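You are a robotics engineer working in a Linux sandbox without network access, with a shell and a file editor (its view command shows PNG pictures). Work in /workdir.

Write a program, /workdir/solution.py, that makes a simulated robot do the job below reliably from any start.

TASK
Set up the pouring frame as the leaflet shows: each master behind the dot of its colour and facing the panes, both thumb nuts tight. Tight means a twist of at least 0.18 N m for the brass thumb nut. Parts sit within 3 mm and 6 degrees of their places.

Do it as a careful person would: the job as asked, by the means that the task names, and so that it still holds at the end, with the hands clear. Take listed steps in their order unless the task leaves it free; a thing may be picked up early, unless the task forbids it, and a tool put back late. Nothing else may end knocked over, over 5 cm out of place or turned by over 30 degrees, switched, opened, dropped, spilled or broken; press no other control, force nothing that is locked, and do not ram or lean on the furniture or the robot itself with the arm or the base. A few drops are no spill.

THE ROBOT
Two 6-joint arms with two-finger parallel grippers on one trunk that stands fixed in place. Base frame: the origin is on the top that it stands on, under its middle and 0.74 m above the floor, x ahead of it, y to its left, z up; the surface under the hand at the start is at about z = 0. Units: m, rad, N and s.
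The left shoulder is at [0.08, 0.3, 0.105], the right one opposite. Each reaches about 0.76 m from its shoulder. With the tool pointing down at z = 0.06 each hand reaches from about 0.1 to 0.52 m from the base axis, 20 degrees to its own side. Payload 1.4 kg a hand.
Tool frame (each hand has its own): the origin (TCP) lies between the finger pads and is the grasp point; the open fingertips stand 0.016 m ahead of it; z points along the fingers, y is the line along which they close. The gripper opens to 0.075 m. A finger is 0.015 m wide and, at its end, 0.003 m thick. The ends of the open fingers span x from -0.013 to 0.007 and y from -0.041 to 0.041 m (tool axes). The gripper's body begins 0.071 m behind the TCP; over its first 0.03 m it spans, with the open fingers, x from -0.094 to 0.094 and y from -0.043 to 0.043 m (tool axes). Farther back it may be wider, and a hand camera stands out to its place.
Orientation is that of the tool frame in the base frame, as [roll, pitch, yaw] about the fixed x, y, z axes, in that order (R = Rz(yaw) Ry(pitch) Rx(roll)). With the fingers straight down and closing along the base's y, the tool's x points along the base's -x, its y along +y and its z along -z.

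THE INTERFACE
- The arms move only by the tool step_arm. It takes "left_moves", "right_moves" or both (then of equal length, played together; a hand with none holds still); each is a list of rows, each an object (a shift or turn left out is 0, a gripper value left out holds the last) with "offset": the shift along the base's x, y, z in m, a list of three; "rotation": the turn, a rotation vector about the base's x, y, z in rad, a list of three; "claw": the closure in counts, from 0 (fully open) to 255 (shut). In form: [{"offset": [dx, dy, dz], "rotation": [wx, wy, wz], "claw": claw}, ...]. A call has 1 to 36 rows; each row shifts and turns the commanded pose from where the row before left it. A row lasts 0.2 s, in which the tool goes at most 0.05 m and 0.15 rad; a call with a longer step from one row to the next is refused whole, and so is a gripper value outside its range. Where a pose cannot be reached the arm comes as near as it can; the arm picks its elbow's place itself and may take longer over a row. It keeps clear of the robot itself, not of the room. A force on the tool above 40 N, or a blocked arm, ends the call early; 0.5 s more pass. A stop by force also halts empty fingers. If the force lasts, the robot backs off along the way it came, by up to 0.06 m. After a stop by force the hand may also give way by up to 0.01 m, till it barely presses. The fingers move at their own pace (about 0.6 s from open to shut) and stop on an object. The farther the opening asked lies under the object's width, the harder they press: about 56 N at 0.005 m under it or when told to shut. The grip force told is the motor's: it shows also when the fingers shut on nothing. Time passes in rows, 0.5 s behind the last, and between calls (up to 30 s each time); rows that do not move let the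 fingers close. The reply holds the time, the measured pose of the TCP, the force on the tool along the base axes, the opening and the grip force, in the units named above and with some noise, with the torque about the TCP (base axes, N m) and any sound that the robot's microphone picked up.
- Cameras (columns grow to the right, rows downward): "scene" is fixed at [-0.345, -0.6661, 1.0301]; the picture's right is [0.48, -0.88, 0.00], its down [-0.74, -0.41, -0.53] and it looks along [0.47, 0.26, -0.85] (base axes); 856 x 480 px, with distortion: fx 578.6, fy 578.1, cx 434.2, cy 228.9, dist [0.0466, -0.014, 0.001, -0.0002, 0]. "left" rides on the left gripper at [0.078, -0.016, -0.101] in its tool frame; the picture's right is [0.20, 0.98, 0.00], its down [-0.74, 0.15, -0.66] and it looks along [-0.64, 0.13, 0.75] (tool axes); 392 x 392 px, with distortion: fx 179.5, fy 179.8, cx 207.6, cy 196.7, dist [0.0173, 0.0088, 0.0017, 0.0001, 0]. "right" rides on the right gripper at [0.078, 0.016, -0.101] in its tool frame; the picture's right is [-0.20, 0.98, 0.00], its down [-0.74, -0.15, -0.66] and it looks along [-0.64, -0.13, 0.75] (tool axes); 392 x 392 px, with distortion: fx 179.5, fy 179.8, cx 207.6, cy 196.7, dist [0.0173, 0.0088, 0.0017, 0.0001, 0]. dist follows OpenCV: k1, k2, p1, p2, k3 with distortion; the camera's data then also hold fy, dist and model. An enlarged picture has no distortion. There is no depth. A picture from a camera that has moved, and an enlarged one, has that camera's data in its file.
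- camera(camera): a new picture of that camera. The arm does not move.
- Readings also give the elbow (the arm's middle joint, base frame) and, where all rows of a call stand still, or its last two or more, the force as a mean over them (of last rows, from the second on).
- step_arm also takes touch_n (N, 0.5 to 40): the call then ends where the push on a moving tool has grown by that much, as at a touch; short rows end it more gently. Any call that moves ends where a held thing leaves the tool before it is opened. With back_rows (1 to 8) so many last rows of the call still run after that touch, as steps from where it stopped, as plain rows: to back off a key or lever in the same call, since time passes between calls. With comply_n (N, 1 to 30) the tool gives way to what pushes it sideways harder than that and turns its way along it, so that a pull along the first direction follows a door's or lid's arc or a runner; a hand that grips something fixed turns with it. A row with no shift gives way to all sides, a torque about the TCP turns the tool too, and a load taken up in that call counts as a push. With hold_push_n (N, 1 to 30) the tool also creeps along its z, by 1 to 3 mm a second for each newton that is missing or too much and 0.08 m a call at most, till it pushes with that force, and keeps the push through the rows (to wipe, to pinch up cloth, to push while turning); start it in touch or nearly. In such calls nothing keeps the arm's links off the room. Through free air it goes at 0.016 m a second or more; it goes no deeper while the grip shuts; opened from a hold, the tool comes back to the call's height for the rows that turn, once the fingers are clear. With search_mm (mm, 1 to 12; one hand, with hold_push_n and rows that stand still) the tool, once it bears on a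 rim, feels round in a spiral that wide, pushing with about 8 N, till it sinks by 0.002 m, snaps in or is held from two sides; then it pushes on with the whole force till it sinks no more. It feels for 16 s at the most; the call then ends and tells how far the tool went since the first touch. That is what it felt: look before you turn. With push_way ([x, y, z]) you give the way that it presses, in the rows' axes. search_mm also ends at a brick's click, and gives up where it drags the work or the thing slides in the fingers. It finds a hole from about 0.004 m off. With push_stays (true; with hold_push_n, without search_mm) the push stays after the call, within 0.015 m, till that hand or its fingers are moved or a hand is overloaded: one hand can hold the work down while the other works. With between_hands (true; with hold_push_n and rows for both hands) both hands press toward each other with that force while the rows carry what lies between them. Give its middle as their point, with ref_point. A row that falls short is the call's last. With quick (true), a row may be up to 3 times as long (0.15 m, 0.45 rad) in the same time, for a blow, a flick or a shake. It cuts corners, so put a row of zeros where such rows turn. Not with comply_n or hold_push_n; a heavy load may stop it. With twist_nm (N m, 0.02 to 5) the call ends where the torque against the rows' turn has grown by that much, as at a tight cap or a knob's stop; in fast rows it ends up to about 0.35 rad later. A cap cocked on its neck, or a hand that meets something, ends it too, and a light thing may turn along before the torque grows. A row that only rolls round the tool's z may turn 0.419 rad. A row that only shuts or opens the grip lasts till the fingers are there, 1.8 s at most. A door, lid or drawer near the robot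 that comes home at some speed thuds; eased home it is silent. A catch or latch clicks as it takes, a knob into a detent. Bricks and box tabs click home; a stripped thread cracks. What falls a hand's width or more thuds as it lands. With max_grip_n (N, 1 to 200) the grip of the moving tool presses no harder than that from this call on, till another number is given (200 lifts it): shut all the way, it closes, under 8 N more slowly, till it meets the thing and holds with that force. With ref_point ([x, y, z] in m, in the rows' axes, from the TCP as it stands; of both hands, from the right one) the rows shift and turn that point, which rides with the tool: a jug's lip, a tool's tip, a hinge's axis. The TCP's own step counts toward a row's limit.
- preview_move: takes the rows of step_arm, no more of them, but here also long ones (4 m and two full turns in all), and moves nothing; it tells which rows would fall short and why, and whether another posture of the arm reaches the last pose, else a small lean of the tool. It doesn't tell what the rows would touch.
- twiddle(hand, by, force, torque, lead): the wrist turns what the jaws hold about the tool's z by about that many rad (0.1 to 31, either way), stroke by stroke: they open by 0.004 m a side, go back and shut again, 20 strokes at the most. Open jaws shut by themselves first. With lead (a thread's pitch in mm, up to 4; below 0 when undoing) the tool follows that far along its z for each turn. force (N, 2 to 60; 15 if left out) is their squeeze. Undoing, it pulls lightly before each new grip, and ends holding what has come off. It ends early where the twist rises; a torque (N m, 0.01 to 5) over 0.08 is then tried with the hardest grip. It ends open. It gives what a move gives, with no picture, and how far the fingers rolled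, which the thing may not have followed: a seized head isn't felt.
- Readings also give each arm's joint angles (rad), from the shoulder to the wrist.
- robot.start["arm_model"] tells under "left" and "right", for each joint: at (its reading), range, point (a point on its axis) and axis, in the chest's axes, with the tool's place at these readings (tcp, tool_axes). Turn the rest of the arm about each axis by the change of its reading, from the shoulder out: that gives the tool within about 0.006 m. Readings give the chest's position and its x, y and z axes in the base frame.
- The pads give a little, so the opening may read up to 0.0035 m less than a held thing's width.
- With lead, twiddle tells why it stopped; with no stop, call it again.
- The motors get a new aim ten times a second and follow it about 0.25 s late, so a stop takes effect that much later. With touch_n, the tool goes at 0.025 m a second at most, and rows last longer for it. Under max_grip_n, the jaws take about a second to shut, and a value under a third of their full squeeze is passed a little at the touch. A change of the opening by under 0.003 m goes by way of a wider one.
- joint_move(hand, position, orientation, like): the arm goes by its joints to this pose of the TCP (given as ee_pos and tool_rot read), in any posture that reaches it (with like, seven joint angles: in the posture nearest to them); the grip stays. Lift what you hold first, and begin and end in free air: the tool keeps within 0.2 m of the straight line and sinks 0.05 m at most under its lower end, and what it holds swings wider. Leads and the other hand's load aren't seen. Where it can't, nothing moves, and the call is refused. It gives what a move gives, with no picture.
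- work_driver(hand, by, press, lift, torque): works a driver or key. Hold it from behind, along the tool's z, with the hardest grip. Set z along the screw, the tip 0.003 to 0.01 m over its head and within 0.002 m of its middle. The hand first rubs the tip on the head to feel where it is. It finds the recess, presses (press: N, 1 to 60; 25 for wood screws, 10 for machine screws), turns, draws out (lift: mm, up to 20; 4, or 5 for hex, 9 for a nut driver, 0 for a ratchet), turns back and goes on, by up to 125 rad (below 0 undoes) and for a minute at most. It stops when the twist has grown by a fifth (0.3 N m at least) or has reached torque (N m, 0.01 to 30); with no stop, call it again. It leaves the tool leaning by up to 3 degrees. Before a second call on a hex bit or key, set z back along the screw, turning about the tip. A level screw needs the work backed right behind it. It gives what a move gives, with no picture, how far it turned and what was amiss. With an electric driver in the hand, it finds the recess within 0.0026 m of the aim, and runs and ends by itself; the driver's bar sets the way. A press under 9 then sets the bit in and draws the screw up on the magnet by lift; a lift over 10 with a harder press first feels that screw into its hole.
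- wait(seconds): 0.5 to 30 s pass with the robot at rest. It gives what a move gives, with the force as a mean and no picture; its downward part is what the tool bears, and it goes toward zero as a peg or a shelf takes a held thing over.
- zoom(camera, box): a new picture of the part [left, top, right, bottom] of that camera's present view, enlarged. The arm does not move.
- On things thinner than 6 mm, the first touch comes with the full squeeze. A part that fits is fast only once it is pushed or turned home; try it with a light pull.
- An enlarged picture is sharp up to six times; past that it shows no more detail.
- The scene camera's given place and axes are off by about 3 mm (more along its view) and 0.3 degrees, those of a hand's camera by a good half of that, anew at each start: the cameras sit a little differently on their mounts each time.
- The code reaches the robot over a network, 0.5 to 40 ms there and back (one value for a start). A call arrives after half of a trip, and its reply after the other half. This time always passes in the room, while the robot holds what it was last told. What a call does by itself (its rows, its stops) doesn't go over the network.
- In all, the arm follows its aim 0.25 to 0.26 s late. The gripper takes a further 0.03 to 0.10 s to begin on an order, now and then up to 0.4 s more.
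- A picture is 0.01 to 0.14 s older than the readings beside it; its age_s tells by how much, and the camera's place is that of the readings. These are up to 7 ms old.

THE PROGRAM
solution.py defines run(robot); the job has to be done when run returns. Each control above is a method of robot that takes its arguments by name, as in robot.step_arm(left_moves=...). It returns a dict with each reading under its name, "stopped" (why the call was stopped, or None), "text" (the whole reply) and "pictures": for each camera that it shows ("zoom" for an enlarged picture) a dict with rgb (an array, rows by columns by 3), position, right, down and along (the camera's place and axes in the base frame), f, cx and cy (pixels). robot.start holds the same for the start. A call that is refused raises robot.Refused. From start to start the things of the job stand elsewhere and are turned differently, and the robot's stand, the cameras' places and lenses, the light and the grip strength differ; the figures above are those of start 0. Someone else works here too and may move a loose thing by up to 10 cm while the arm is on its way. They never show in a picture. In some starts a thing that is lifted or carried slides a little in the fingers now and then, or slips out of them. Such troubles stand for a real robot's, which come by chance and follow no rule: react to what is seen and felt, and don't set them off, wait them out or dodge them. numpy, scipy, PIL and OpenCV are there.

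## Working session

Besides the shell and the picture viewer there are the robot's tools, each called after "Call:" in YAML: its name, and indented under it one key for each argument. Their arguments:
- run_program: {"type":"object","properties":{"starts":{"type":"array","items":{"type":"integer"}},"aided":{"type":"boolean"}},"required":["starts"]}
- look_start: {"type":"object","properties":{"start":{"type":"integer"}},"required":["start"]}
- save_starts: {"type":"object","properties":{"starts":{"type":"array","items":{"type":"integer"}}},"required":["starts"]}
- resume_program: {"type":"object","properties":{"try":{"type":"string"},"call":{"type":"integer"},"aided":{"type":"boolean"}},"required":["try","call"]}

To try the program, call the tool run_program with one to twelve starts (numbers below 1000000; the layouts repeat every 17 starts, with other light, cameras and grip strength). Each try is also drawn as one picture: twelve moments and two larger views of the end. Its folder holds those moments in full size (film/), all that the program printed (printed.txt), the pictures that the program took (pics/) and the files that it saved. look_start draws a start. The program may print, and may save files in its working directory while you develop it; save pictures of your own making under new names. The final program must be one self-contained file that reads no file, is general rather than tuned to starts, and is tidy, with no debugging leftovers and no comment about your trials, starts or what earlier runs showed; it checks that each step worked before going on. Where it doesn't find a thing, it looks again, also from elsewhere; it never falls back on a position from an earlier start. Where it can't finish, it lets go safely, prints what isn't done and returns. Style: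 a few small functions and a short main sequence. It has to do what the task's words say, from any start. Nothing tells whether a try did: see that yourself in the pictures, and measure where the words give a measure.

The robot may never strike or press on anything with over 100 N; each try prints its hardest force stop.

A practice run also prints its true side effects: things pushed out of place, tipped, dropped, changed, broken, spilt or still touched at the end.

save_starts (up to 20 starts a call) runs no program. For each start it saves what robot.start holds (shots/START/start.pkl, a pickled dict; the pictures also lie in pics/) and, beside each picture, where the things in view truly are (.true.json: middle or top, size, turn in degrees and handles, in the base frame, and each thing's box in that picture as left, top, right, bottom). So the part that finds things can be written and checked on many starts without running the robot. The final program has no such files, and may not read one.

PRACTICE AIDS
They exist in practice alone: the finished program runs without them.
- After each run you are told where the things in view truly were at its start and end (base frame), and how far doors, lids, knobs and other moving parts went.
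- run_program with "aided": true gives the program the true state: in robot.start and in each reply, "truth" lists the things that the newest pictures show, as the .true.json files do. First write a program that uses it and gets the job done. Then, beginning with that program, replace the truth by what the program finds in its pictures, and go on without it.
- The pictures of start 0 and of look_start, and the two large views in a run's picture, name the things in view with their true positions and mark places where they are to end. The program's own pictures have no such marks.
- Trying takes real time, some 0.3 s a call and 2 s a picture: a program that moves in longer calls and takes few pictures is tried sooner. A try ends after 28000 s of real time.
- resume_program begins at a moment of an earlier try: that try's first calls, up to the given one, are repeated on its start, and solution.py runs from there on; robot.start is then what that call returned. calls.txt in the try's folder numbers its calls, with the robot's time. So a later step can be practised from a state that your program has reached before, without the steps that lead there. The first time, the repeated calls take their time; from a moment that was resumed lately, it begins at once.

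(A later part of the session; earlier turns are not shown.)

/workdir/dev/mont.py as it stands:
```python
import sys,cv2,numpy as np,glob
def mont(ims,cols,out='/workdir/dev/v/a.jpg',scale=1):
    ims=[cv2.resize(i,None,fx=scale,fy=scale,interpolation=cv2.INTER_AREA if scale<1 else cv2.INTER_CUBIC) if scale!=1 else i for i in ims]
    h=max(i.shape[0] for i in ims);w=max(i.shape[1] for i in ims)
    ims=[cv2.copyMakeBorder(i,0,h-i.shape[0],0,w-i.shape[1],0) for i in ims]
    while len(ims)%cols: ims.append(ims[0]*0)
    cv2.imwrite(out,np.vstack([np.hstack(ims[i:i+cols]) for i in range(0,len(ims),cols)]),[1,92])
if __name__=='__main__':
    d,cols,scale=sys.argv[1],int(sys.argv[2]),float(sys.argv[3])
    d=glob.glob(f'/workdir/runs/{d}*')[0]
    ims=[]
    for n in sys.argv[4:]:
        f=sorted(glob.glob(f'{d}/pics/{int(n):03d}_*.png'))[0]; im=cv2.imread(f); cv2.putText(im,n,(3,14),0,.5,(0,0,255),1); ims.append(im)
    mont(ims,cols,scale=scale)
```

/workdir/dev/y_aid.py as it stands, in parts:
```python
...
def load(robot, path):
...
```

```bash
cd /workdir; cat dev/i_find.py dev/y_aid.py dev/x2.py dev/z_util.py dev/mm.py dev/lib.py dev/build.py
```

```text
# ---------------------------------------------------------------- finding things

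CELL = 3 * MM
GROUND = np.mgrid[-0.03:0.64:CELL, -0.88:0.58:CELL, 0:1].transpose(1, 2, 3, 0)[:, :, 0]
SURVEY = [np.array([x, y, 0]) for y in (-0.02, -0.3, -0.58, 0.3) for x in (0.42, 0.17)]
WOOD, BLUE, GREY = (0.32, -0.16, 0.15), (-0.46, 0.62, -0.7), (0.14, 0.15, -0.25)
SLAB_TINTS = {"frame": GREY, "plate": BLUE, "master board": WOOD, "divider board": WOOD, "pane board": WOOD}
DOT_TINTS = {"silver": (0.16, 0.11, 0.5), "gold": (0.33, -0.6, 0.15), "copper": (0.63, -0.32, 0), "teal": (-0.65, 0.07, 0)}
SURE, LIKELY = 0.75, 0.5


def tints(rgb):
    """Red and blue against green, and lightness, as logarithms."""
    red, green, blue = np.moveaxis(np.log(rgb.astype(np.float32) + 8), -1, 0)
    return np.stack([red - green, blue - green, (red + green + blue) / 3], -1)


def table_tints(view, eye):
    """The picture's tints, with the green table's as zero."""
    tint = tints(view.rgb)
    uv = view.pixels(act(inv(eye), GROUND))
    seen = view.read(tint, uv)[view.inside(uv)]
    green = seen[(seen[:, 0] < -0.03) & (seen[:, 0] + seen[:, 1] < -0.17) & (seen[:, 2] > 4.2)]
    return tint - (np.median(green, 0) if len(green) > 500 else np.float32([-0.13, -0.13, 5]))


def from_above(view, eye, tint, colours, z):
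    """A map of where the colours show at that height."""
    uv = view.pixels(act(inv(eye), GROUND + UP * z))
    alike = np.max([np.exp(-0.5 * (((tint - colour) / (0.12, 0.12, 0.6)) ** 2).sum(-1)) for colour in colours], 0)
    return view.read(np.minimum(2 * alike, 1).astype(np.float32), uv) * view.inside(uv)


def slab_guesses(view, eye, tint, thing):
    """Places where a rectangle of the thing's size and colour shows; for the frame, with its row of dots."""
    half = thing.shape.solids[0].points.max(0)
    slab = from_above(view, eye, tint, [SLAB_TINTS[thing.name]], half[2])
    dots = from_above(view, eye, tint, [DOT_TINTS[name] for name in ("gold", "copper", "teal")], half[2])
    patch, yaws, scores = np.mgrid[-48:49, -48:49].transpose(1, 2, 0) * CELL, np.arange(-90, 90, 4) * DEG, []
    for yaw in yaws:
        local = np.abs(patch @ turn(UP * yaw)[:2, :2])
        beyond = (local - half[:2]).max(-1)
        inner, rim = beyond < 0, (beyond > 3 * MM) & (beyond < 15 * MM)
        scores.append(cv2.filter2D(slab, -1, inner / inner.sum() - rim / rim.sum(), borderType=cv2.BORDER_CONSTANT))
        if thing.name == "frame":
            spots = np.hypot(local[..., 0] + DOTS * MM, np.abs(local[..., 1] - 50 * MM) - 25 * MM) < 5 * MM
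            scores[-1] *= np.minimum(cv2.filter2D(dots, -1, 8 * spots / spots.sum()), 1.5)
    best = np.max(scores, 0)
    peaks = np.argwhere((best == cv2.dilate(best, np.ones((21, 21)))) & (best > 0.25))
    return [flat(*GROUND[i, j, :2], yaws[np.argmax([s[i, j] for s in scores])])
            for i, j in sorted(peaks, key=lambda ij: -best[tuple(ij)])[:3]]


def brass_guesses(view, eye, tint):
    """Places where a small brass thing shows."""
    brass = (tint[..., 1] < -0.4) & (tint[..., 0] > 0.05) & (tint[..., 0] < -0.9 * tint[..., 1])
    _, _, stats, centres = cv2.connectedComponentsWithStats(cv2.dilate(brass.astype(np.uint8), np.ones((3, 3))))
    rays = view.rays(centres[1:]) @ eye[:3, :3].T
    table = from_above(view, eye, tint, [(0, 0, -0.2)], 0)
    depths = (10 * MM - eye[2, 3]) / np.minimum(rays[:, 2], -0.01)
    sizes = np.sqrt(stats[1:, 4]) * depths / view.f
    return [flat(*p[:2]) for p, size in zip(eye[:3, 3] + rays * depths[:, None], sizes)
            if 8 * MM < size < 50 * MM and table[norm(GROUND - p, axis=2) < 40 * MM].sum() > 150]


def share_in_view(view, shape, C):
    """The share of a shape that is in the picture and not behind anything."""
    points = act(C, shape.skin)
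    seen = view.inside(view.pixels(points))
    for other, D, grow in view.screens:
        for block in other.blocks:
            seen &= ~block.hides(act(inv(D), points), inv(D)[:3, 3], grow)
    return seen.mean()


def recognise(room, camera, guess, things):
    """Enlarges a guessed place, tries each thing there, and keeps the best match where it betters what is known."""
    view = camera.view(act(guess, things[-1].shape.points), 20 * MM)
    if view is None:
        return
    doubt = spread((0.5, 0.5, 4), (8, 8, 1)) + seen_from(camera.pose, guess, camera.doubt) / 2
    tries = []
    for thing in things:
        slab = thing.name in SLAB_TINTS
        for start in [guess, guess @ flat(0, 0, np.pi)][:1 + (thing.name in ("frame", "master board"))]:
            turns = [UP * a * DEG for a in ((-5, -2.5, 0, 2.5, 5) if slab else (0,))]
            T, _, met = match(camera, thing.shape, start, doubt, 15 * MM, (), turns, [view])
            tries.append((met * min(1, 1.25 * share_in_view(view, thing.shape, inv(camera.eye) @ T)), thing.name, level(T)))
    met, name, T = max(tries, key=lambda t: t[0])
    rivals = room.named(name)
    same = [t for t in rivals if t.seat is not None and norm(t.pose[:2, 3] - T[:2, 3]) < 15 * MM]
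    thing = min(same or rivals, key=lambda t: t.met)
    if met > max(thing.met, LIKELY):
        thing.put(T)
        thing.met = met


def scan(room, camera, wanted):
    """Searches one wide picture for the wanted things that are not yet sure."""
    view, eye = camera.view(), camera.eye
    tint = table_tints(view, eye)
    for thing in [t for t in wanted if t.name in SLAB_TINTS and t.met < SURE]:
        for guess in [g for g in slab_guesses(view, eye, tint, thing) if not room.covered(g)]:
            recognise(room, camera, guess, [thing])
    for guess in brass_guesses(view, eye, tint):
        if any(t.met < SURE and t.name in ("former", "nut") for t in wanted) and not room.covered(guess):
            recognise(room, camera, guess, [room.named("former")[0], room.named("nut")[0]])


def lookouts(room, arm, point):
    """Joint angles, well clear of everything, at which the hand camera looks down on the point; the best first."""
    bearing = np.arctan2(*(point - BASES[arm.name])[1::-1])
    q = np.random.default_rng(0).uniform([bearing - 1, -0.9, 1, 0.6, -0.9, -1.8], [bearing + 1, 0.8, 2.2, 1.35, 0.9, 1.8], (8000, 6))
    T = arm.truth.tool(q)
    eye = T @ arm.mount
    seen, ray = act(inv(eye), point[None])[:, 0], point - eye[:, :3, 3]
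    far = norm(ray, axis=1)
    cost = 4 * (1 - seen @ unit((0, -0.3, 1)) / far) + 3 * (1 + ray[:, 2] / far) + 20 * (far - 0.36) ** 2
    order = [k for k in cost.argsort() if T[k, 2, 3] > 0.17 and leeway(q[k]) > 0.15][:200]
    gaps, behind = room.gaps(arm, q[order], FULLY_OPEN)
    return q[order][(gaps.min(1) > 0.03) & (behind < -0.02)]


def find(room, wanted, near=None):
    """Looks for things from one place after another, the nearest first, till all are sure."""
    spots = SURVEY if near is None else sorted(SURVEY + [near * (1, 1, 0)], key=lambda p: norm(p - near))
    for rank, spot in itertools.product((0, 25), spots):
        if all(t.met >= (LIKELY if rank else SURE) for t in wanted):
            break
        arm = min(room.arms, key=lambda a: norm(spot - BASES[a.name]))
        for q in lookouts(room, arm, spot)[rank:rank + 1]:
            travel(room, arm, q)
            scan(room, arm, wanted)
        if rank:
            scan(room, room.scene, wanted)


def calibrate(room, arm):
    """Sights the frame in several postures, as unlike as can be."""
    frame, taken = room.frame, [lookouts(room, arm, room.frame.anchor[:3, 3])[0]]
    while len(arm.truth.sightings) < 6 and len(taken) < 12:
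        travel(room, arm, taken[-1])
        if not arm.truth.sightings:
            anchor, frame.met = frame.anchor, 0.0
            scan(room, arm, [frame])
            if frame.met:
                arm.truth.learn(arm.q, anchor @ inv(frame.pose) @ arm.pose, spread(4, 25))
            frame.put(anchor)
        sight(room, arm, frame)
        choices = lookouts(room, arm, frame.anchor[:3, 3])[:80]
        taken.append(choices[norm((choices[:, None] - taken) * (2, 2, 2, 2, 1.5, 0.7), axis=2).min(1).argmax()])
    frame.met = 1.0


def recentre(room):
    """Corrects the frame's place so that, measured from it, the arms stand where they are known to."""
    left, right = (arm.truth.stand[:3, 3] for arm in room.arms)
    change = shift(BASES["left"][0]) @ inv(flat(*(left + right)[:2] / 2, np.arctan2(*(left - right)[:2] * (-1, 1))))
    room.frame.put(change @ room.frame.anchor)
    for arm in room.arms:
        arm.truth.sightings = [(q, change @ T, weight) for q, T, weight in arm.truth.sightings]
        arm.truth.refit()


def colours_on(room, thing, patches):
    """Which of the four colours each of four patches of points on the thing has."""
    arm = min(room.arms, key=lambda a: norm(thing.pose[:3, 3] - BASES[a.name]))
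    for q in lookouts(room, arm, thing.pose[:3, 3])[:60:10]:
        travel(room, arm, q)
        if sight(room, arm, thing):
            view = arm.view(act(thing.pose, thing.shape.points), 30 * MM)
            uv = view.pixels(act(inv(arm.eye) @ thing.pose, patches))
            seen = np.median(view.read(table_tints(view, arm.eye), uv), 1)
            unlike = norm((seen[:, None] - list(DOT_TINTS.values())) * (1, 0.6, 0.1), axis=2)
            order = linear_sum_assignment(unlike)[1]
            if unlike[range(4), order].max() < 0.3:
                return [list(DOT_TINTS)[k] for k in order]
    raise Trouble("the colours on the %s are not clear" % thing.name)


def survey(room):
    """Finds all things; gives the colours of the frame's dots."""
    scan(room, room.scene, [room.frame])
    find(room, [room.frame])
    if room.frame.seat is None:
        raise Trouble("the frame is not found")
    for arm in room.arms[::-1]:
        calibrate(room, arm)
    recentre(room)
    dots = colours_on(room, room.frame, np.array([ring(3, DECK, DOTS, y) for y in CELLS]))
    find(room, [t for t in room.things if t.name in SLAB_TINTS or t.name in ("former", "nut")])
    room.back = max(act(t.pose, t.shape.points)[:, 0].max() for t in room.others() if t.name in SLAB_TINTS) + 0.02
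    for name, slots, z in (("divider", DIVIDER_SLOTS, 4), ("pane", PANE_SLOTS, 5)):
        for part, x in zip(room.named(name), slots):
            part.put(shift(x * MM, 0, z * MM), room.named(name + " board")[0])
    board, seats = room.named("master board")[0], [shift(24.2 * MM, y * MM, 5 * MM) for y in MASTER_HOLES]
    crown = box((-1, 1), (-4, -2, 0, 2, 4), (36, 38))
    for name, seat in zip(colours_on(room, board, np.array([act(seat, crown) for seat in seats])), seats):
        room.named(name)[0].put(seat, board)
    return dots

import json
NAMES={'sprue former':'former','band master':'gold','signet master':'silver','stone master':'copper','heart master':'teal','aluminium divider':'divider','clear pane':'pane','top plate':'plate','thumb nut':'nut'}
NAME = lambda shape: [k for k, v in list(globals().items()) + list(MASTERS.items()) if v is shape][0]
DUMP = open('matches.pkl', 'wb')
_match, NPIC = match, [0]
def match(camera, shape, guess, doubt, reach=0.0, others=(), turns=(np.zeros(3),), views=None):
    views = views or [camera.view(act(guess, shape.points), reach + 4 * MM)]
    T, info, met = _match(camera, shape, guess, doubt, reach, others, turns, views)
    name = NAME(shape)
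    NPIC[0] += 1
    log('   #%d' % NPIC[0], camera.name, name, 'met %.2f' % met, dm(offset(guess, T)), 'sd', dm(np.sqrt(np.diag(inv(info + inv(doubt)))))[3:])
    if views[0]: pickle.dump((name, cv2.imencode('.png', views[0].rgb)[1], views[0].f, views[0].centre, camera.eye, guess, doubt, reach, turns, [(NAME(a), b) for a, b, _ in views[0].screens], T, met), DUMP); DUMP.flush()
    if views[0]: cv2.imwrite('m%03d.jpg' % NPIC[0], overlay(views[0], shape, inv(camera.eye) @ T))
    return T, info, met
def traced(f, show=lambda *a: ''):
    def g(*a, **k):
        r = f(*a, **k); log(' ', f.__name__, show(r, *a)); return r
    return g
Arm.settle = traced(Arm.settle, lambda r, a, T, *_: '%s t=%.0f miss %s' % (r, a.reply['time_s'], dm(np.r_[offset(T, a.pose)[:3], (a.pose - T)[:3, 3]])))
Arm.set_jaws = traced(Arm.set_jaws, lambda r, a, w: '%.1f -> %.1f f=%.0f' % (w * 1e3, a.width * 1e3, a.reply[a.name + '_gripper_force']))
_send = Arm.send
def send(self, rows, **o):
    r = _send(self, rows, **o)
    if not r: log('  STOP', self.reply["stopped"], [k for k in self.reply if "reach" in k], self.reply["text"][-300:])
    return r
Arm.send = send
_follow = Arm.follow
def follow(self, path, pace=0.04, trust=1.0, **o):
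    r = _follow(self, path, pace, trust, **o)
    if trust == 0: log('    push', 'lag', (self.read - self.aim)[:3, 3] * 1e3, 'F', self.reply[self.name + '_force'], 'load on frame', None if self.load is None else dm(offset(ROOM[0].frame.pose, self.load.pose))[3:])
    return r
Arm.follow = follow
ROOM = []
def truths(robot):
    tr = {}
    for x, y in itertools.product((0, 214, 428, 642), (0, 160, 320)):
        for t in robot.zoom(camera='scene', box=[x, y, x + 214, y + 160])['truth']: tr[(t['name'], *np.round(t['centre'], 2))] = t
    for t in robot.start['truth']: tr.setdefault((t['name'], *np.round(t['centre'], 2)), t)
    return list(tr.values())
HIGH = np.array([0, -.1, 1.45, 1.2, 0, 0])
def prelude(robot):
    room = Room(robot)
    for a in room.arms:
        a.follow(jpath(a.q, HIGH)); views = [a.view(act(a.pose, OPEN_FINGERS.points), 8 * MM)]
        a.follow(jpath(a.q, PARKED[a.name])); views.append(a.view(act(a.pose, OPEN_FINGERS.points), 8 * MM))
        log('mount', find_mount(a, views))
    ROOM.append(room); room.dots = survey(room); log('DOTS', room.dots, 'time', room.arms[0].reply['time_s'])
    for t in room.things: log('  found', t.name, '%.2f' % t.met, None if t.seat is None else t.pose[:3, 3] * 1e3)
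    save(room, 'survey')
    return room
def save(room, tag):
    st = dict(things=[(t.name, t.met, None if t.holder is None else (t.holder.name), t.seat, t.anchor) for t in room.things], back=room.back, dots=room.dots,
              arms=[(a.truth.sightings, a.truth.x, a.mount, a.aim) for a in room.arms], calls=CALLS[0])
    pickle.dump(st, open(f'state_{tag}.pkl', 'wb')); log('SAVED', tag, 'at call', CALLS[0], 't', max(a.reply['time_s'] for a in room.arms))
def load(robot, path):
    st = pickle.load(open(path, 'rb'))
    if 'scene' not in robot.start['pictures'] or 'left' not in robot.start['pictures'] or 'right' not in robot.start['pictures']:
        robot.start['pictures'].update(pickle.load(open(path.rsplit('/', 1)[0] + '/start_pics.pkl', 'rb')))
    room = Room(robot); ROOM.append(room); room.back, room.dots = st['back'], st['dots']
    for t, (n, met, h, seat, anchor) in zip(room.things, st['things']):
        t.met, t.seat, t.anchor = met, seat, anchor; t.holder = None if h is None else [x for x in room.things + room.arms if x.name == h][0]
        if t.holder in room.arms: t.holder.load = t
    for a, (si, x, m, aim) in zip(room.arms, st['arms']): a.truth.sightings, a.mount, a.aim = si, m, aim; a.truth.adopt(x)
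    return room
CALLS = [0]
class Counting:
    def __init__(s, r): s.r, s.start, s.Refused = r, r.start, r.Refused; pickle.dump(r.start.get('pictures'), open('start_pics.pkl', 'wb'))
    def __getattr__(s, n):
        def f(**k): CALLS[0] += 1; return getattr(s.r, n)(**k)
        return f
def report(room, arm, part):
    tr = arm.robot.zoom(camera=arm.name, box=[0, 0, 392, 392]).get('truth', [])
    for t in tr:
        if 'pouring frame' == t['name']: ROOM.append(truth_pose(t)); log('  frame truth', t['centre'], t['yaw'])
    for t in tr if len(ROOM) > 1 else []:
        p = act(inv(ROOM[-1]), t['centre']) * 1e3
        if any(k in t['name'] and n == part.name for k, n in NAMES.items()) and abs(p[0]) < 45 and abs(p[1]) < 130: log('  truth', t['name'], p, t['yaw'], t['tilt'], t['foot_top_z'])

def run(robot):
    room = prelude(Counting(robot))
    steps = [('former', [shift(0, y * MM, .009) for y in CELLS])] + [(n, [shift(0, y * MM, .022)]) for n, y in zip(room.dots, CELLS)]
    steps += [('divider', [flat(0, y * MM, np.pi / 2, .006) for y in WALLS]), ('pane', [shift(x * MM, 0, .016) for x in GROOVES]), ('plate', [shift(z=.086)])]
    for name, seats in steps:
        parts = room.named(name)
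        while parts and seats:
            part, j, arm, grip = choose(room, parts, seats)
            log('==', name, part.pose[:3, 3], j, arm.name, 'lean %.0f w %.0f' % (np.degrees(np.arccos(-grip[0][2, 2])), grip[1] * 1e3), 't', arm.reply['time_s'])
            pick(room, arm, part, grip); place(room, arm, seats.pop(j)); let_go(room, arm); parts.remove(part)
            locate(room, arm, part, 5 * MM); log('  seat', dm(offset(part.anchor, part.seat))); report(room, arm, part)
        save(room, name)


import pickle, time, os
np.set_printoptions(precision=2, suppress=True, linewidth=200)
LOG = open('log.txt', 'w')
def log(*a): print(*a, file=LOG, flush=True)
def dm(x): return np.r_[x[:3] / DEG, x[3:] / MM]
def overlay(view, shape, C, scale=1):
    im = cv2.resize(np.ascontiguousarray(view.rgb[:, :, ::-1]), None, fx=scale, fy=scale, interpolation=cv2.INTER_CUBIC)
    p, uv, n = view.samples(shape, C)
    if len(p):
        a, s = view.nearest_edges(uv, n, 3)
        for u, ok in zip(uv, (abs(a) < 1.2) & (s > 0.0075)):
            cv2.circle(im, tuple(((u + .5) * scale * 4 - 2).round().astype(int)), 3, (0, 255, 0) if ok else (0, 0, 255), -1, cv2.LINE_AA, 2)
    return im
def truth_pose(t, turn_=90):
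    return flat(t['centre'][0], t['centre'][1], np.radians(t['yaw'] + turn_), t['foot_top_z'][0])
def jpath(a, b):
    return np.linspace(a, b, int(np.abs(a - b).max() / 0.05) + 2)[1:]
import sys,cv2,glob
from mont import mont
ims=[]
for n in sys.argv[3:]:
    if '_' in n: d=glob.glob(f'/workdir/runs/{n}')[0]; continue
    im=cv2.imread(f'{d}/m{int(n):03d}.jpg'); im=cv2.resize(im,None,fx=392/im.shape[0],fy=392/im.shape[0]); c=(im.shape[1]-392)//2; im=im[:,c:c+392].copy(); cv2.putText(im,d.split('start')[1]+':'+n,(3,14),0,.5,(0,0,255),1); ims.append(im)
mont(ims,int(sys.argv[1]),scale=float(sys.argv[2]))
import sys,os,pickle; sys.path.insert(0,'/workdir/dev')
from build import src,ALL
from mont import mont
os.chdir('/tmp'); exec(src(ALL+['z_util'])); os.chdir('/workdir')
def mkview(rgb,f,c,T): return View(dict(rgb=rgb,f=f,cx=c[0],cy=c[1],right=T[:3,0],down=T[:3,1],along=T[:3,2],position=T[:3,3]))
import sys,glob
def src(files): return ''.join(open(f'/workdir/dev/{f}.py').read() for f in files)
ALL=[f.split('/')[-1][:-3] for f in sorted(glob.glob('/workdir/dev/[a-m]_*.py'))]
if __name__=='__main__':
    open('/workdir/solution.py','w').write(src(ALL+sys.argv[1:]))
```

View /workdir/start0/pics/000_scene.png

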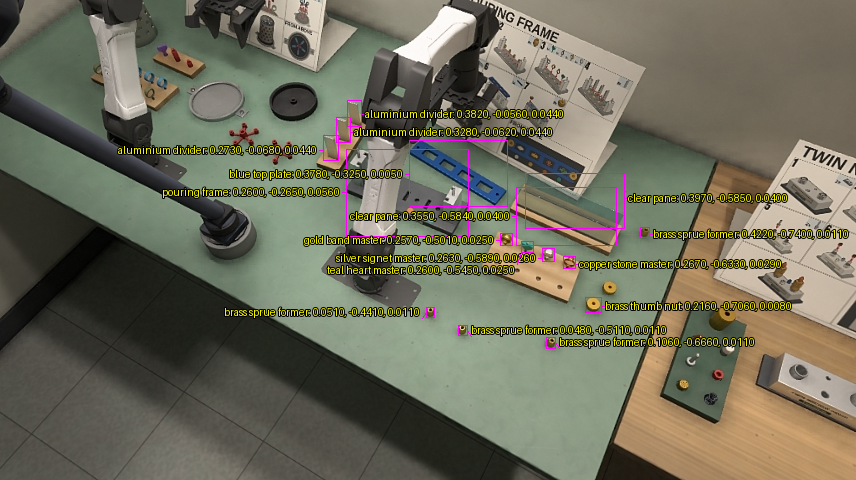

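```bash
cd /workdir; ls runs; ls runs/013_start9 | grep -v '^m[0-9]'; grep -n "SAVED" runs/013_start*/log.txt; grep -n "== pane" -A70 runs/013_start9/log.txt | cut -c1-200 | head -90
```

```text
002_start1
003_start1
004_start1
005_start6
006_start6
007_start6
007_start7
008_start6
009_start11
009_start13
009_start2
009_start8
010_start6
010_start8
011_start11
011_start2
011_start6
011_start9
012_start0
012_start1
012_start12
012_start3
012_start5
012_start7
013_start10
013_start12
013_start6
013_start9
calls.txt
film
film.png
log.txt
matches.pkl
pics
printed.txt
solution.py
start_pics.pkl
state_copper.pkl
state_divider.pkl
state_former.pkl
state_gold.pkl
state_silver.pkl
state_survey.pkl
state_teal.pkl
runs/013_start12/log.txt:166:SAVED survey at call 152 t 305.3
runs/013_start12/log.txt:272:SAVED former at call 313 t 491.4
runs/013_start12/log.txt:304:SAVED silver at call 359 t 553.0
runs/013_start12/log.txt:332:SAVED gold at call 400 t 610.2
runs/013_start12/log.txt:360:SAVED copper at call 436 t 658.6
runs/013_start12/log.txt:388:SAVED teal at call 466 t 689.5
runs/013_start6/log.txt:99:SAVED survey at call 107 t 244.8
runs/013_start6/log.txt:206:SAVED former at call 291 t 488.1
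runs/013_start6/log.txt:234:SAVED silver at call 335 t 531.3
runs/013_start6/log.txt:261:SAVED gold at call 374 t 566.3
runs/013_start6/log.txt:290:SAVED copper at call 418 t 607.6
runs/013_start6/log.txt:318:SAVED teal at call 462 t 650.1
runs/013_start6/log.txt:403:SAVED divider at call 588 t 793.9
runs/013_start9/log.txt:97:SAVED survey at call 98 t 208.1
runs/013_start9/log.txt:205:SAVED former at call 273 t 422.4
runs/013_start9/log.txt:235:SAVED silver at call 316 t 468.8
runs/013_start9/log.txt:275:SAVED gold at call 378 t 528.0
runs/013_start9/log.txt:303:SAVED copper at call 417 t 566.4
runs/013_start9/log.txt:331:SAVED teal at call 457 t 610.7
runs/013_start9/log.txt:415:SAVED divider at call 578 t 741.5
416:== pane [ 0.4  -0.32  0.01] 1 right lean 23 w 4 t 696.4
417-  set_jaws 18.0 -> 17.9 f=0
418-   #191 right PANE_BOARD met 1.00 [ 0.06  0.   -0.11  0.86 -1.22  0.09] sd [0.08 0.71 0.31]
419-   #192 right PANE met 0.95 [-0.02 -0.33  0.01  0.02  0.08 -0.24] sd [0.37 0.94 0.47]
420-  settle True t=762 miss [-0.05  0.16 -0.12  0.61  0.14  0.31]
421-   #193 right PANE_BOARD met 1.00 [-0.22  0.03 -0.22 -0.44 -7.18 -4.32] sd [0.09 1.01 0.33]
422-   #194 right PANE met 0.84 [-0.05 -0.29  0.1   0.12  0.   -0.14] sd [0.4  0.98 0.47]
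423-  settle True t=767 miss [-0.14 -0.01  0.11 -0.2  -0.34  2.13]
424-  settle True t=770 miss [-0.08  0.04  0.   -0.58  0.11  0.58]
425-  set_jaws 0.0 -> 3.0 f=55
426-   #195 right PANE met 0.96 [-0.74 -0.69  0.12 -0.02 -0.76  1.35] sd [0.11 1.63 0.73]
427-   #196 right FRAME met 0.85 [-0.13  0.06 -0.09  0.02 -0.18  1.86] sd [0.11 0.36 0.45]
428-   #197 right PANE met 0.94 [-1.67 -0.3   0.05 -0.73 -1.82 -0.13] sd [0.12 1.67 0.88]
429-  settle True t=789 miss [ 0.04  0.02  0.2  -0.84 -0.56  0.44]
430-   #198 right FRAME met 0.80 [-0.3  -0.04 -0.15  0.1  -1.68  1.96] sd [0.11 0.31 0.41]
431-   #199 right PANE met 0.96 [-1.58 -0.34  0.08 -0.72 -1.72 -0.25] sd [0.12 1.68 0.87]
432-  settle True t=794 miss [ 0.19 -0.11 -0.05 -1.18  0.39 -0.34]
433-    push lag [-0.87 -0.82 -0.84] F [0.9, 1.9, 0.3] load on frame [-15.27  -1.17  78.84]
434-    push lag [-2.3  -1.12  6.  ] F [2.9, 2.9, 3.9] load on frame [-15.85  -0.73  75.85]
435-    push lag [-1.78 -1.52  8.33] F [1.6, 2.5, 4.4] load on frame [-15.39  -1.03  75.33]
436-    push lag [-1.68 -2.12  9.21] F [-0.5, 0.3, 2.3] load on frame [-14.9   -1.51  75.76]
437-    push lag [-1.18 -2.42  8.05] F [-0.9, 0.6, 1.8] load on frame [-14.25  -2.18  75.14]
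438-    push lag [-0.77 -3.02  8.17] F [0.5, 1.3, 3.6] load on frame [-13.86  -2.94  74.56]
439-    push lag [-1.29 -2.82  2.02] F [-1.0, -1.5, -1.1] load on frame [-14.63  -3.1   98.17]
440-   #200 right FRAME met 0.84 [-0.29  0.1  -0.09 -0.4  -1.05  1.64] sd [0.12 0.31 0.44]
441-   #201 right PANE met 0.93 [-1.31 -0.34  0.07 -0.7  -1.43 -0.07] sd [0.13 1.7  0.88]
442-  settle True t=813 miss [-0.04 -0.06  0.01 -1.18  0.18  0.47]
443-   #202 right FRAME met 0.82 [-0.25  0.02 -0.03 -0.98 -0.28  2.16] sd [0.11 0.3  0.4 ]
444-   #203 right PANE met 0.96 [-1.35 -0.35  0.08 -0.72 -1.46 -0.12] sd [0.12 1.67 0.86]
445-  settle True t=818 miss [ 0.4  -0.06 -0.25  0.2  -0.47  2.46]
446-    push lag [ 0.18 -0.47 -0.36] F [-0.8, 0.0, -0.3] load on frame [-14.19  -1.25  82.19]
447-    push lag [0.35 0.03 0.56] F [3.1, 2.0, 2.6] load on frame [-14.01  -0.72  73.69]
448-    push lag [-0.49 -0.77  9.26] F [0.9, 1.6, 3.7] load on frame [-13.96  -0.83  73.9 ]
449-    push lag [-0.29 -1.17  8.59] F [1.5, 0.5, 2.7] load on frame [-13.54  -1.25  73.62]
450-    push lag [ 0.31 -1.37  7.97] F [-1.1, 1.0, 2.0] load on frame [-12.99  -1.9   72.79]
451-    push lag [ 1.42 -1.57  8.02] F [0.4, 1.6, 4.1] load on frame [-12.28  -2.11  71.84]
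452-    push lag [ 1.88 -0.27  2.2 ] F [-0.7, -0.3, -1.1] load on frame [-11.91  -1.21  98.35]
453-   #204 right FRAME met 0.82 [-0.28  0.03 -0.04 -0.4  -0.94  1.59] sd [0.11 0.29 0.43]
454-   #205 right PANE met 0.92 [-0.76 -0.38  0.11 -0.69 -0.79  0.2 ] sd [0.13 1.66 0.85]
455-  settle True t=837 miss [ 0.08 -0.13 -0.03  0.25 -0.19  0.28]
456-   #206 right FRAME met 0.84 [-0.26  0.05 -0.05 -0.14 -1.06  1.6 ] sd [0.11 0.3  0.4 ]
457-   #207 right PANE met 0.92 [-0.74 -0.37  0.11 -0.7  -0.77  0.41] sd [0.12 1.67 0.85]
458-  settle False t=842 miss [-0.14  0.19 -0.02 -0.88  0.6  -2.84]
459-    push lag [-0.89  0.68 -1.85] F [1.8, 1.3, -0.3] load on frame [-15.83   0.1   75.33]
460-    push lag [-0.41  0.18  7.69] F [0.9, 2.1, 4.2] load on frame [-14.21   0.47  73.92]
461-    push lag [-0.7  -0.12  8.96] F [-0.6, 0.4, 1.8] load on frame [-14.08   0.19  74.07]
462-    push lag [-0.1  -0.42  8.12] F [0.8, 0.6, 2.2] load on frame [-13.51  -0.42  73.43]
463-    push lag [ 0.51 -1.62  8.05] F [0.8, 1.2, 4.1] load on frame [-13.02  -1.87  72.66]
464-    push lag [ 0.17 -1.43  1.11] F [-0.6, -1.5, -0.5] load on frame [-13.81  -2.17  97.25]
465-   #208 right FRAME met 0.83 [-0.3   0.03  0.01 -0.28 -1.15  1.56] sd [0.11 0.3  0.42]
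466-   #209 right PANE met 0.90 [-0.11 -0.44  0.13 -0.67 -0.08  0.57] sd [0.13 1.67 0.83]
467-  settle True t=860 miss [ 0.15 -0.12 -0.    0.01  0.22  0.4 ]
468-   #210 right FRAME met 0.83 [-0.22 -0.01 -0.05 -0.15 -1.29  2.03] sd [0.11 0.31 0.4 ]
469-   #211 right PANE met 0.93 [-0.04 -0.41  0.13 -0.68  0.    0.87] sd [0.12 1.65 0.84]
470-  settle True t=861 miss [-0.12  0.19  0.08 -0.53 -0.43 -0.08]
471-    push lag [-1.57 -0.04  0.24] F [1.2, 0.8, -0.2] load on frame [-16.19  -0.41  80.19]
472-    push lag [-0.9   0.17  3.14] F [0.1, 0.5, 0.6] load on frame [-15.17  -0.02  74.29]
473-    push lag [-1.16 -0.33  9.39] F [1.5, 1.8, 4.4] load on frame [-14.72  -0.02  74.7 ]
474-    push lag [-1.56 -0.03  8.76] F [2.2, 1.6, 2.0] load on frame [-15.06   0.31  74.61]
475-    push lag [ 0.04 -1.63  8.35] F [-0.2, 0.6, 3.1] load on frame [-13.53  -1.55  74.14]
476-    push lag [-0.26 -2.23  8.56] F [-0.4, -0.3, 1.3] load on frame [-14.09  -2.4   73.84]
477-    push lag [-0.39 -3.24  2.06] F [-0.2, -0.4, -1.0] load on frame [-14.35  -3.57  98.14]
```

```bash
cd /workdir; python3 dev/mm.py 3 1.3 013_start9 193 194 195 198 199 211; ls runs/013_start9/film; cat runs/013_start9/printed.txt | tail -30 | cut -c1-300
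```

```text
00_0s.png
01_37s.png
02_76s.png
03_129s.png
04_166s.png
05_218s.png
06_280s.png
07_361s.png
08_448s.png
09_593s.png
10_732s.png
11_875s.png
Traceback (most recent call last):
  File "solution.py", line 1247, in run
    pick(room, arm, part, grip); place(room, arm, seats.pop(j)); let_go(room, arm); parts.remove(part)
                                 ~~~~~^^^^^^^^^^^^^^^^^^^^^^^^^
  File "solution.py", line 930, in place
    raise Trouble("it does not go in")
<run_path>.Trouble: it does not go in
```

View /workdir/dev/v/a.jpg

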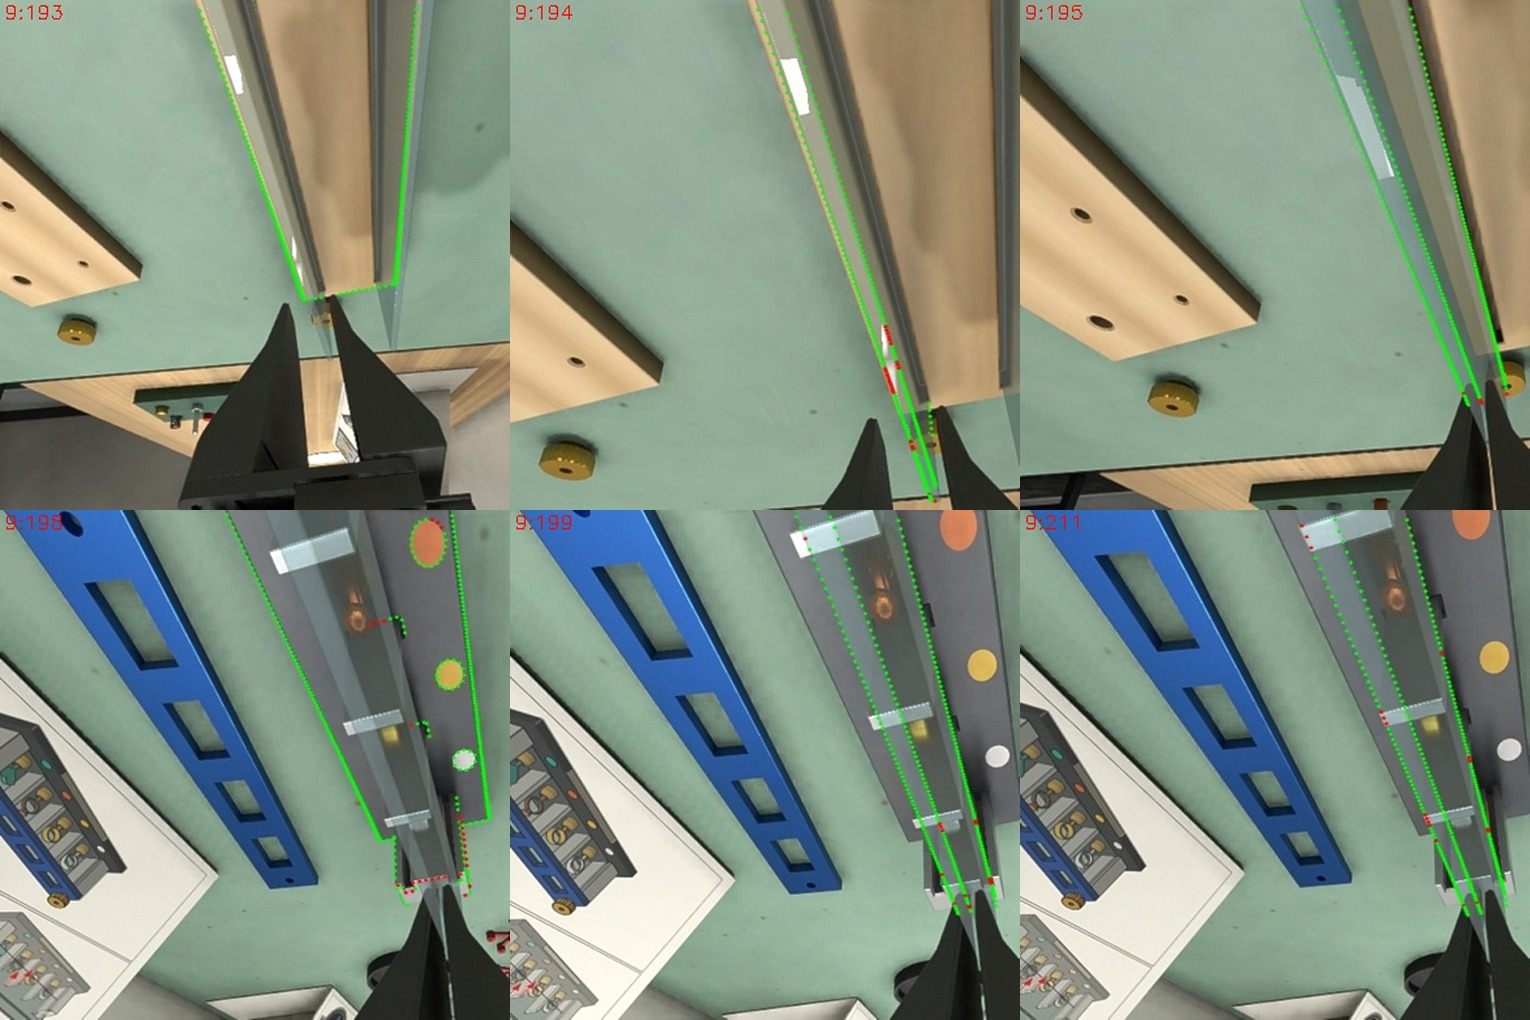

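```bash
cd /workdir; python3 - <<'E'
import json,glob
f=glob.glob('shots/9/pics/*scene.true.json')[0]
d=json.load(open(f))
for t in (d if isinstance(d,list) else d.get('things',d))[:16]: print(json.dumps(t)[:330])
E
sed -n 575,600p runs/013_start9/calls.txt | cut -c1-160
```

```text
{"name": "pouring frame", "centre": [0.354, -0.017, 0.056], "size": [0.256, 0.084, 0.112], "yaw": -87.0, "tilt": 0, "foot_top_z": [0.0, 0.112], "box": [323, 186, 430, 343]}
{"name": "brass sprue former", "centre": [0.271, -0.129, 0.011], "size": [0.016, 0.016, 0.022], "yaw": -107.0, "tilt": 0, "foot_top_z": [0.0, 0.022], "box": [445, 242, 454, 254]}
{"name": "silver signet master", "centre": [0.247, -0.337, 0.026], "size": [0.023, 0.011, 0.041], "yaw": -77.0, "tilt": 0, "foot_top_z": [0.005, 0.046], "box": [516, 163, 523, 180]}
{"name": "brass sprue former", "centre": [0.454, -0.124, 0.011], "size": [0.016, 0.016, 0.022], "yaw": 8.0, "tilt": 0, "foot_top_z": [0.0, 0.022], "box": [352, 205, 361, 216]}
{"name": "gold band master", "centre": [0.228, -0.251, 0.025], "size": [0.023, 0.009, 0.04], "yaw": -77.0, "tilt": 0, "foot_top_z": [0.005, 0.045], "box": [503, 197, 512, 213]}
{"name": "brass sprue former", "centre": [0.383, -0.523, 0.011], "size": [0.016, 0.016, 0.022], "yaw": -169.0, "tilt": 0, "foot_top_z": [0.0, 0.022], "box": [493, 99, 501, 110]}
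{"name": "copper stone master", "centre": [0.256, -0.38, 0.029], "size": [0.023, 0.01, 0.047], "yaw": -77.0, "tilt": 0, "foot_top_z": [0.005, 0.052], "box": [522, 147, 528, 165]}
{"name": "brass sprue former", "centre": [0.211, -0.07, 0.011], "size": [0.016, 0.016, 0.022], "yaw": -159.0, "tilt": 0, "foot_top_z": [0.0, 0.022], "box": [459, 281, 470, 294]}
{"name": "teal heart master", "centre": [0.237, -0.294, 0.025], "size": [0.026, 0.006, 0.039], "yaw": -77.0, "tilt": 0, "foot_top_z": [0.005, 0.044], "box": [510, 179, 517, 196]}
{"name": "aluminium divider", "centre": [0.149, 0.131, 0.044], "size": [0.006, 0.024, 0.08], "yaw": -32.0, "tilt": 0, "foot_top_z": [0.004, 0.084], "box": [425, 375, 443, 413]}
{"name": "aluminium divider", "centre": [0.195, 0.102, 0.044], "size": [0.006, 0.024, 0.08], "yaw": -32.0, "tilt": 0, "foot_top_z": [0.004, 0.084], "box": [406, 342, 424, 381]}
{"name": "aluminium divider", "centre": [0.242, 0.073, 0.044], "size": [0.006, 0.024, 0.08], "yaw": -32.0, "tilt": 0, "foot_top_z": [0.004, 0.084], "box": [389, 313, 407, 350]}
{"name": "clear pane", "centre": [0.391, -0.322, 0.04], "size": [0.206, 0.004, 0.07], "yaw": -80.0, "tilt": 0, "foot_top_z": [0.005, 0.075], "box": [424, 100, 464, 193]}
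{"name": "clear pane", "centre": [0.432, -0.315, 0.04], "size": [0.206, 0.004, 0.07], "yaw": -80.0, "tilt": 0, "foot_top_z": [0.005, 0.075], "box": [401, 104, 443, 186]}
{"name": "blue top plate", "centre": [0.47, 0.038, 0.005], "size": [0.238, 0.044, 0.01], "yaw": -95.0, "tilt": 0, "foot_top_z": [0.0, 0.01], "box": [257, 221, 350, 319]}
{"name": "brass thumb nut", "centre": [0.196, -0.462, 0.008], "size": [0.026, 0.026, 0.016], "yaw": -117.0, "tilt": 0, "foot_top_z": [0.0, 0.016], "box": [563, 145, 577, 158]}
575 741.5 s step_arm
576 741.5 s zoom
577 742.2 s zoom
578 742.4 s zoom
579 743.5 s step_arm
580 751.6 s step_arm
581 752.8 s step_arm
582 759.9 s step_arm
583 759.9 s zoom
584 760.5 s zoom
585 761.6 s step_arm
586 761.7 s zoom
587 762.4 s zoom
588 763.3 s step_arm
589 764.0 s step_arm
590 764.7 s step_arm
591 765.4 s step_arm
592 766.1 s step_arm
593 766.9 s step_arm
594 767.8 s step_arm
595 768.5 s step_arm
596 769.2 s step_arm
597 769.9 s step_arm
598 770.8 s step_arm
599 772.1 s step_arm
600 773.0 s step_arm
```

View /workdir/runs/013_start9/film.png

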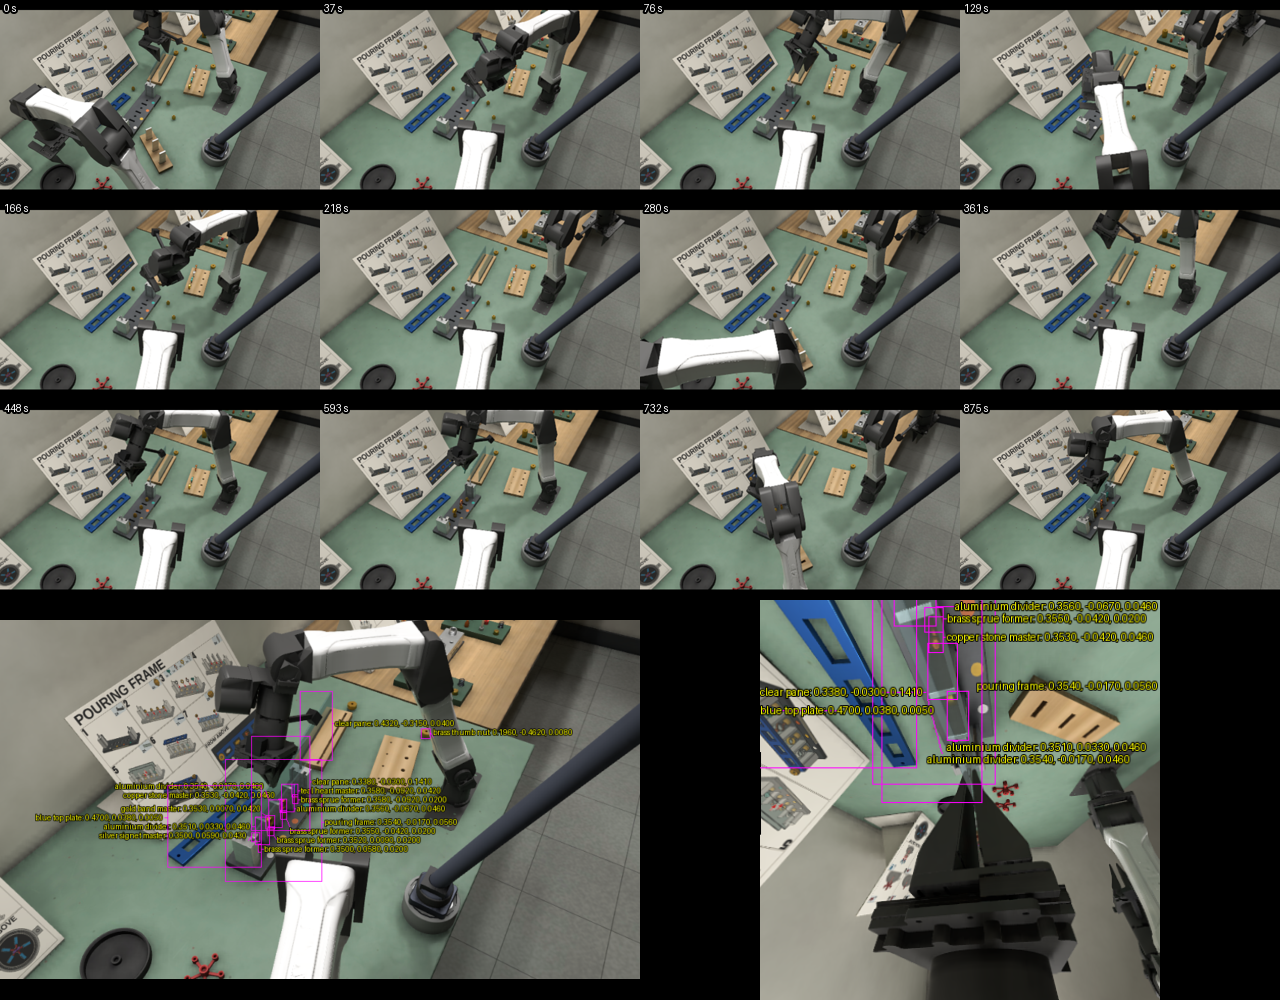

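```bash
cd /workdir; cat dev/shp.py; python3 - <<'E'
import cv2,numpy as np
a=[cv2.imread(f'runs/013_start9/m{n}.jpg') for n in (191,193)]
print([x.shape for x in a])
cv2.imwrite('dev/v/a.jpg',cv2.resize(np.hstack(a),None,fx=2,fy=2,interpolation=cv2.INTER_CUBIC))
E
```

```text
exec(open('/workdir/dev/lib.py').read())
def data(name):
    out=[]
    saved,tr=pickle.load(open('runs/010_start8/views.pkl','rb'))
    for t,k,rgb,f,c,T,F1,F2 in saved:
        if name in t['name']:
            v=mkview(rgb,f,c,T); v.screens=[(FINGER,inv(T)@F,MM) for F in (F1,F2)]; out.append((v,t,'h'))
    for s in (8,11,13,2):
        for t,r in pickle.load(open(f'runs/009_start{s}/log.pkl','rb'))[1:]:
            if name in t['name']: out.append((View(r['pictures']['zoom']),t,'s'))
    return out
def segdist(v,shape,C,pts,nrm):
    eye=inv(C)[:3,3]; E=np.vstack([shape.lines]+[s.seen_edges(eye) for s in shape.solids])
    a,b=v.pixels(act(C,E[:,:3])),v.pixels(act(C,E[:,3:])); d=b-a; L=norm(d,axis=1)+1e-9; n=d[:,::-1]*[1,-1]/L[:,None]
    t=np.clip(((pts[:,None]-a)*d).sum(-1)/L**2,0,1); D=pts[:,None]-a-t[...,None]*d
    k=(norm(D,axis=2)+20*(1-abs(nrm@n.T))).argmin(1); i=np.arange(len(pts))
    return (D[i,k]*nrm).sum(1)
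def fitshape(build,par,items,crop=90,reach0=10*MM,minmet=.55,show=12,cols=6,scale=1.5,fixed=()):
    shape=build(**par); V=[]
    for v,G,kind in items:
        E=inv(v.T)@G; D=spread((.4,.4,1.5),(4,4,2) if kind=='s' else (3,3,1))
        C=slide_into_place(v,shape,[E],reach0); C,_,met=fit_edges([v],shape,C,E,D,(6,5,4,4,4))
        if met>minmet*.6: V.append([v,C,E,np.sqrt(np.diag(D))])
    keys=[k for k in par if k not in fixed]; p0=np.array([par[k] for k in keys],float); p=p0.copy()
    mk=lambda p:build(**{**par,**dict(zip(keys,p))})
    for reach in (5,4,3,3,2.5,2):
        shape=mk(p); obs=[]
        for e in V:
            e[1],_,met=fit_edges([e[0]],shape,e[1],e[2],np.diag(e[3]**2),(reach,)); pts,uv,n=e[0].samples(shape,e[1],3); a,s=e[0].nearest_edges(uv,n,reach); ok=s>.01
            if met>minmet or reach>3: obs.append((e,(uv+a[:,None]*n)[ok],n[ok],pts[ok],np.clip(s[ok]/.03,0,1)))
        Js=[];rs=[]; shapes=[mk(p+.05*np.eye(len(p))[i]) for i in range(len(p))]
        H=np.eye(len(p))/1.5**2; g=-(p-p0)/1.5**2
        for (v,C,E,sg),m,n,pts,w in obs:
            r=segdist(v,shape,C,m,n); J=np.clip(np.array([(segdist(v,s,C,m,n)-r)/.05 for s in shapes]).T,-8,8)
            K=np.array([((v.pixels(act(C,pts))-v.pixels(act(nudge(C,1e-5*e),pts)))*n).sum(1)/1e-5 for e in np.eye(6)]).T
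            W=w/(1+(r/(.25*reach))**2)*.5; A=K.T@(K*W[:,None])+np.diag(1/sg**2); B=J.T@(K*W[:,None])
            H+=J.T@(J*W[:,None])-B@inv(A)@B.T; g+=-J.T@(W*r)+B@inv(A)@(K.T@(W*r)+offset(E,C)/sg**2)
        p=p+np.linalg.solve(H,g)
    shape=mk(p); print({k:(round(float(x),2),round(float(s),2)) for k,x,s in zip(keys,p,np.sqrt(np.diag(inv(H))))},len(obs))
    ims=[];mets=[]
    for v,C,E,sg in V:
        C,_,met=fit_edges([v],shape,C,E,np.diag(sg**2),(3,2)); mets.append(round(float(met),2))
        if met>minmet and len(ims)<show:
            im=overlay(v,shape,C,scale)
            if crop: u=(v.pixels(act(C,shape.middle))*scale).astype(int); c=int(crop*scale); im=np.pad(im,((c,c),(c,c),(0,0)))[u[1]:u[1]+2*c,u[0]:u[0]+2*c]
            ims.append(im)
    print(mets); return ims
def side(outl,x): return np.c_[np.broadcast_to(x,len(outl)),outl]*MM
def circle(r,z,n=24): a=np.arange(n)*2*np.pi/n; return np.c_[r*np.sin(a),z+r*np.cos(a)]
[(392, 392, 3), (392, 392, 3)]
```

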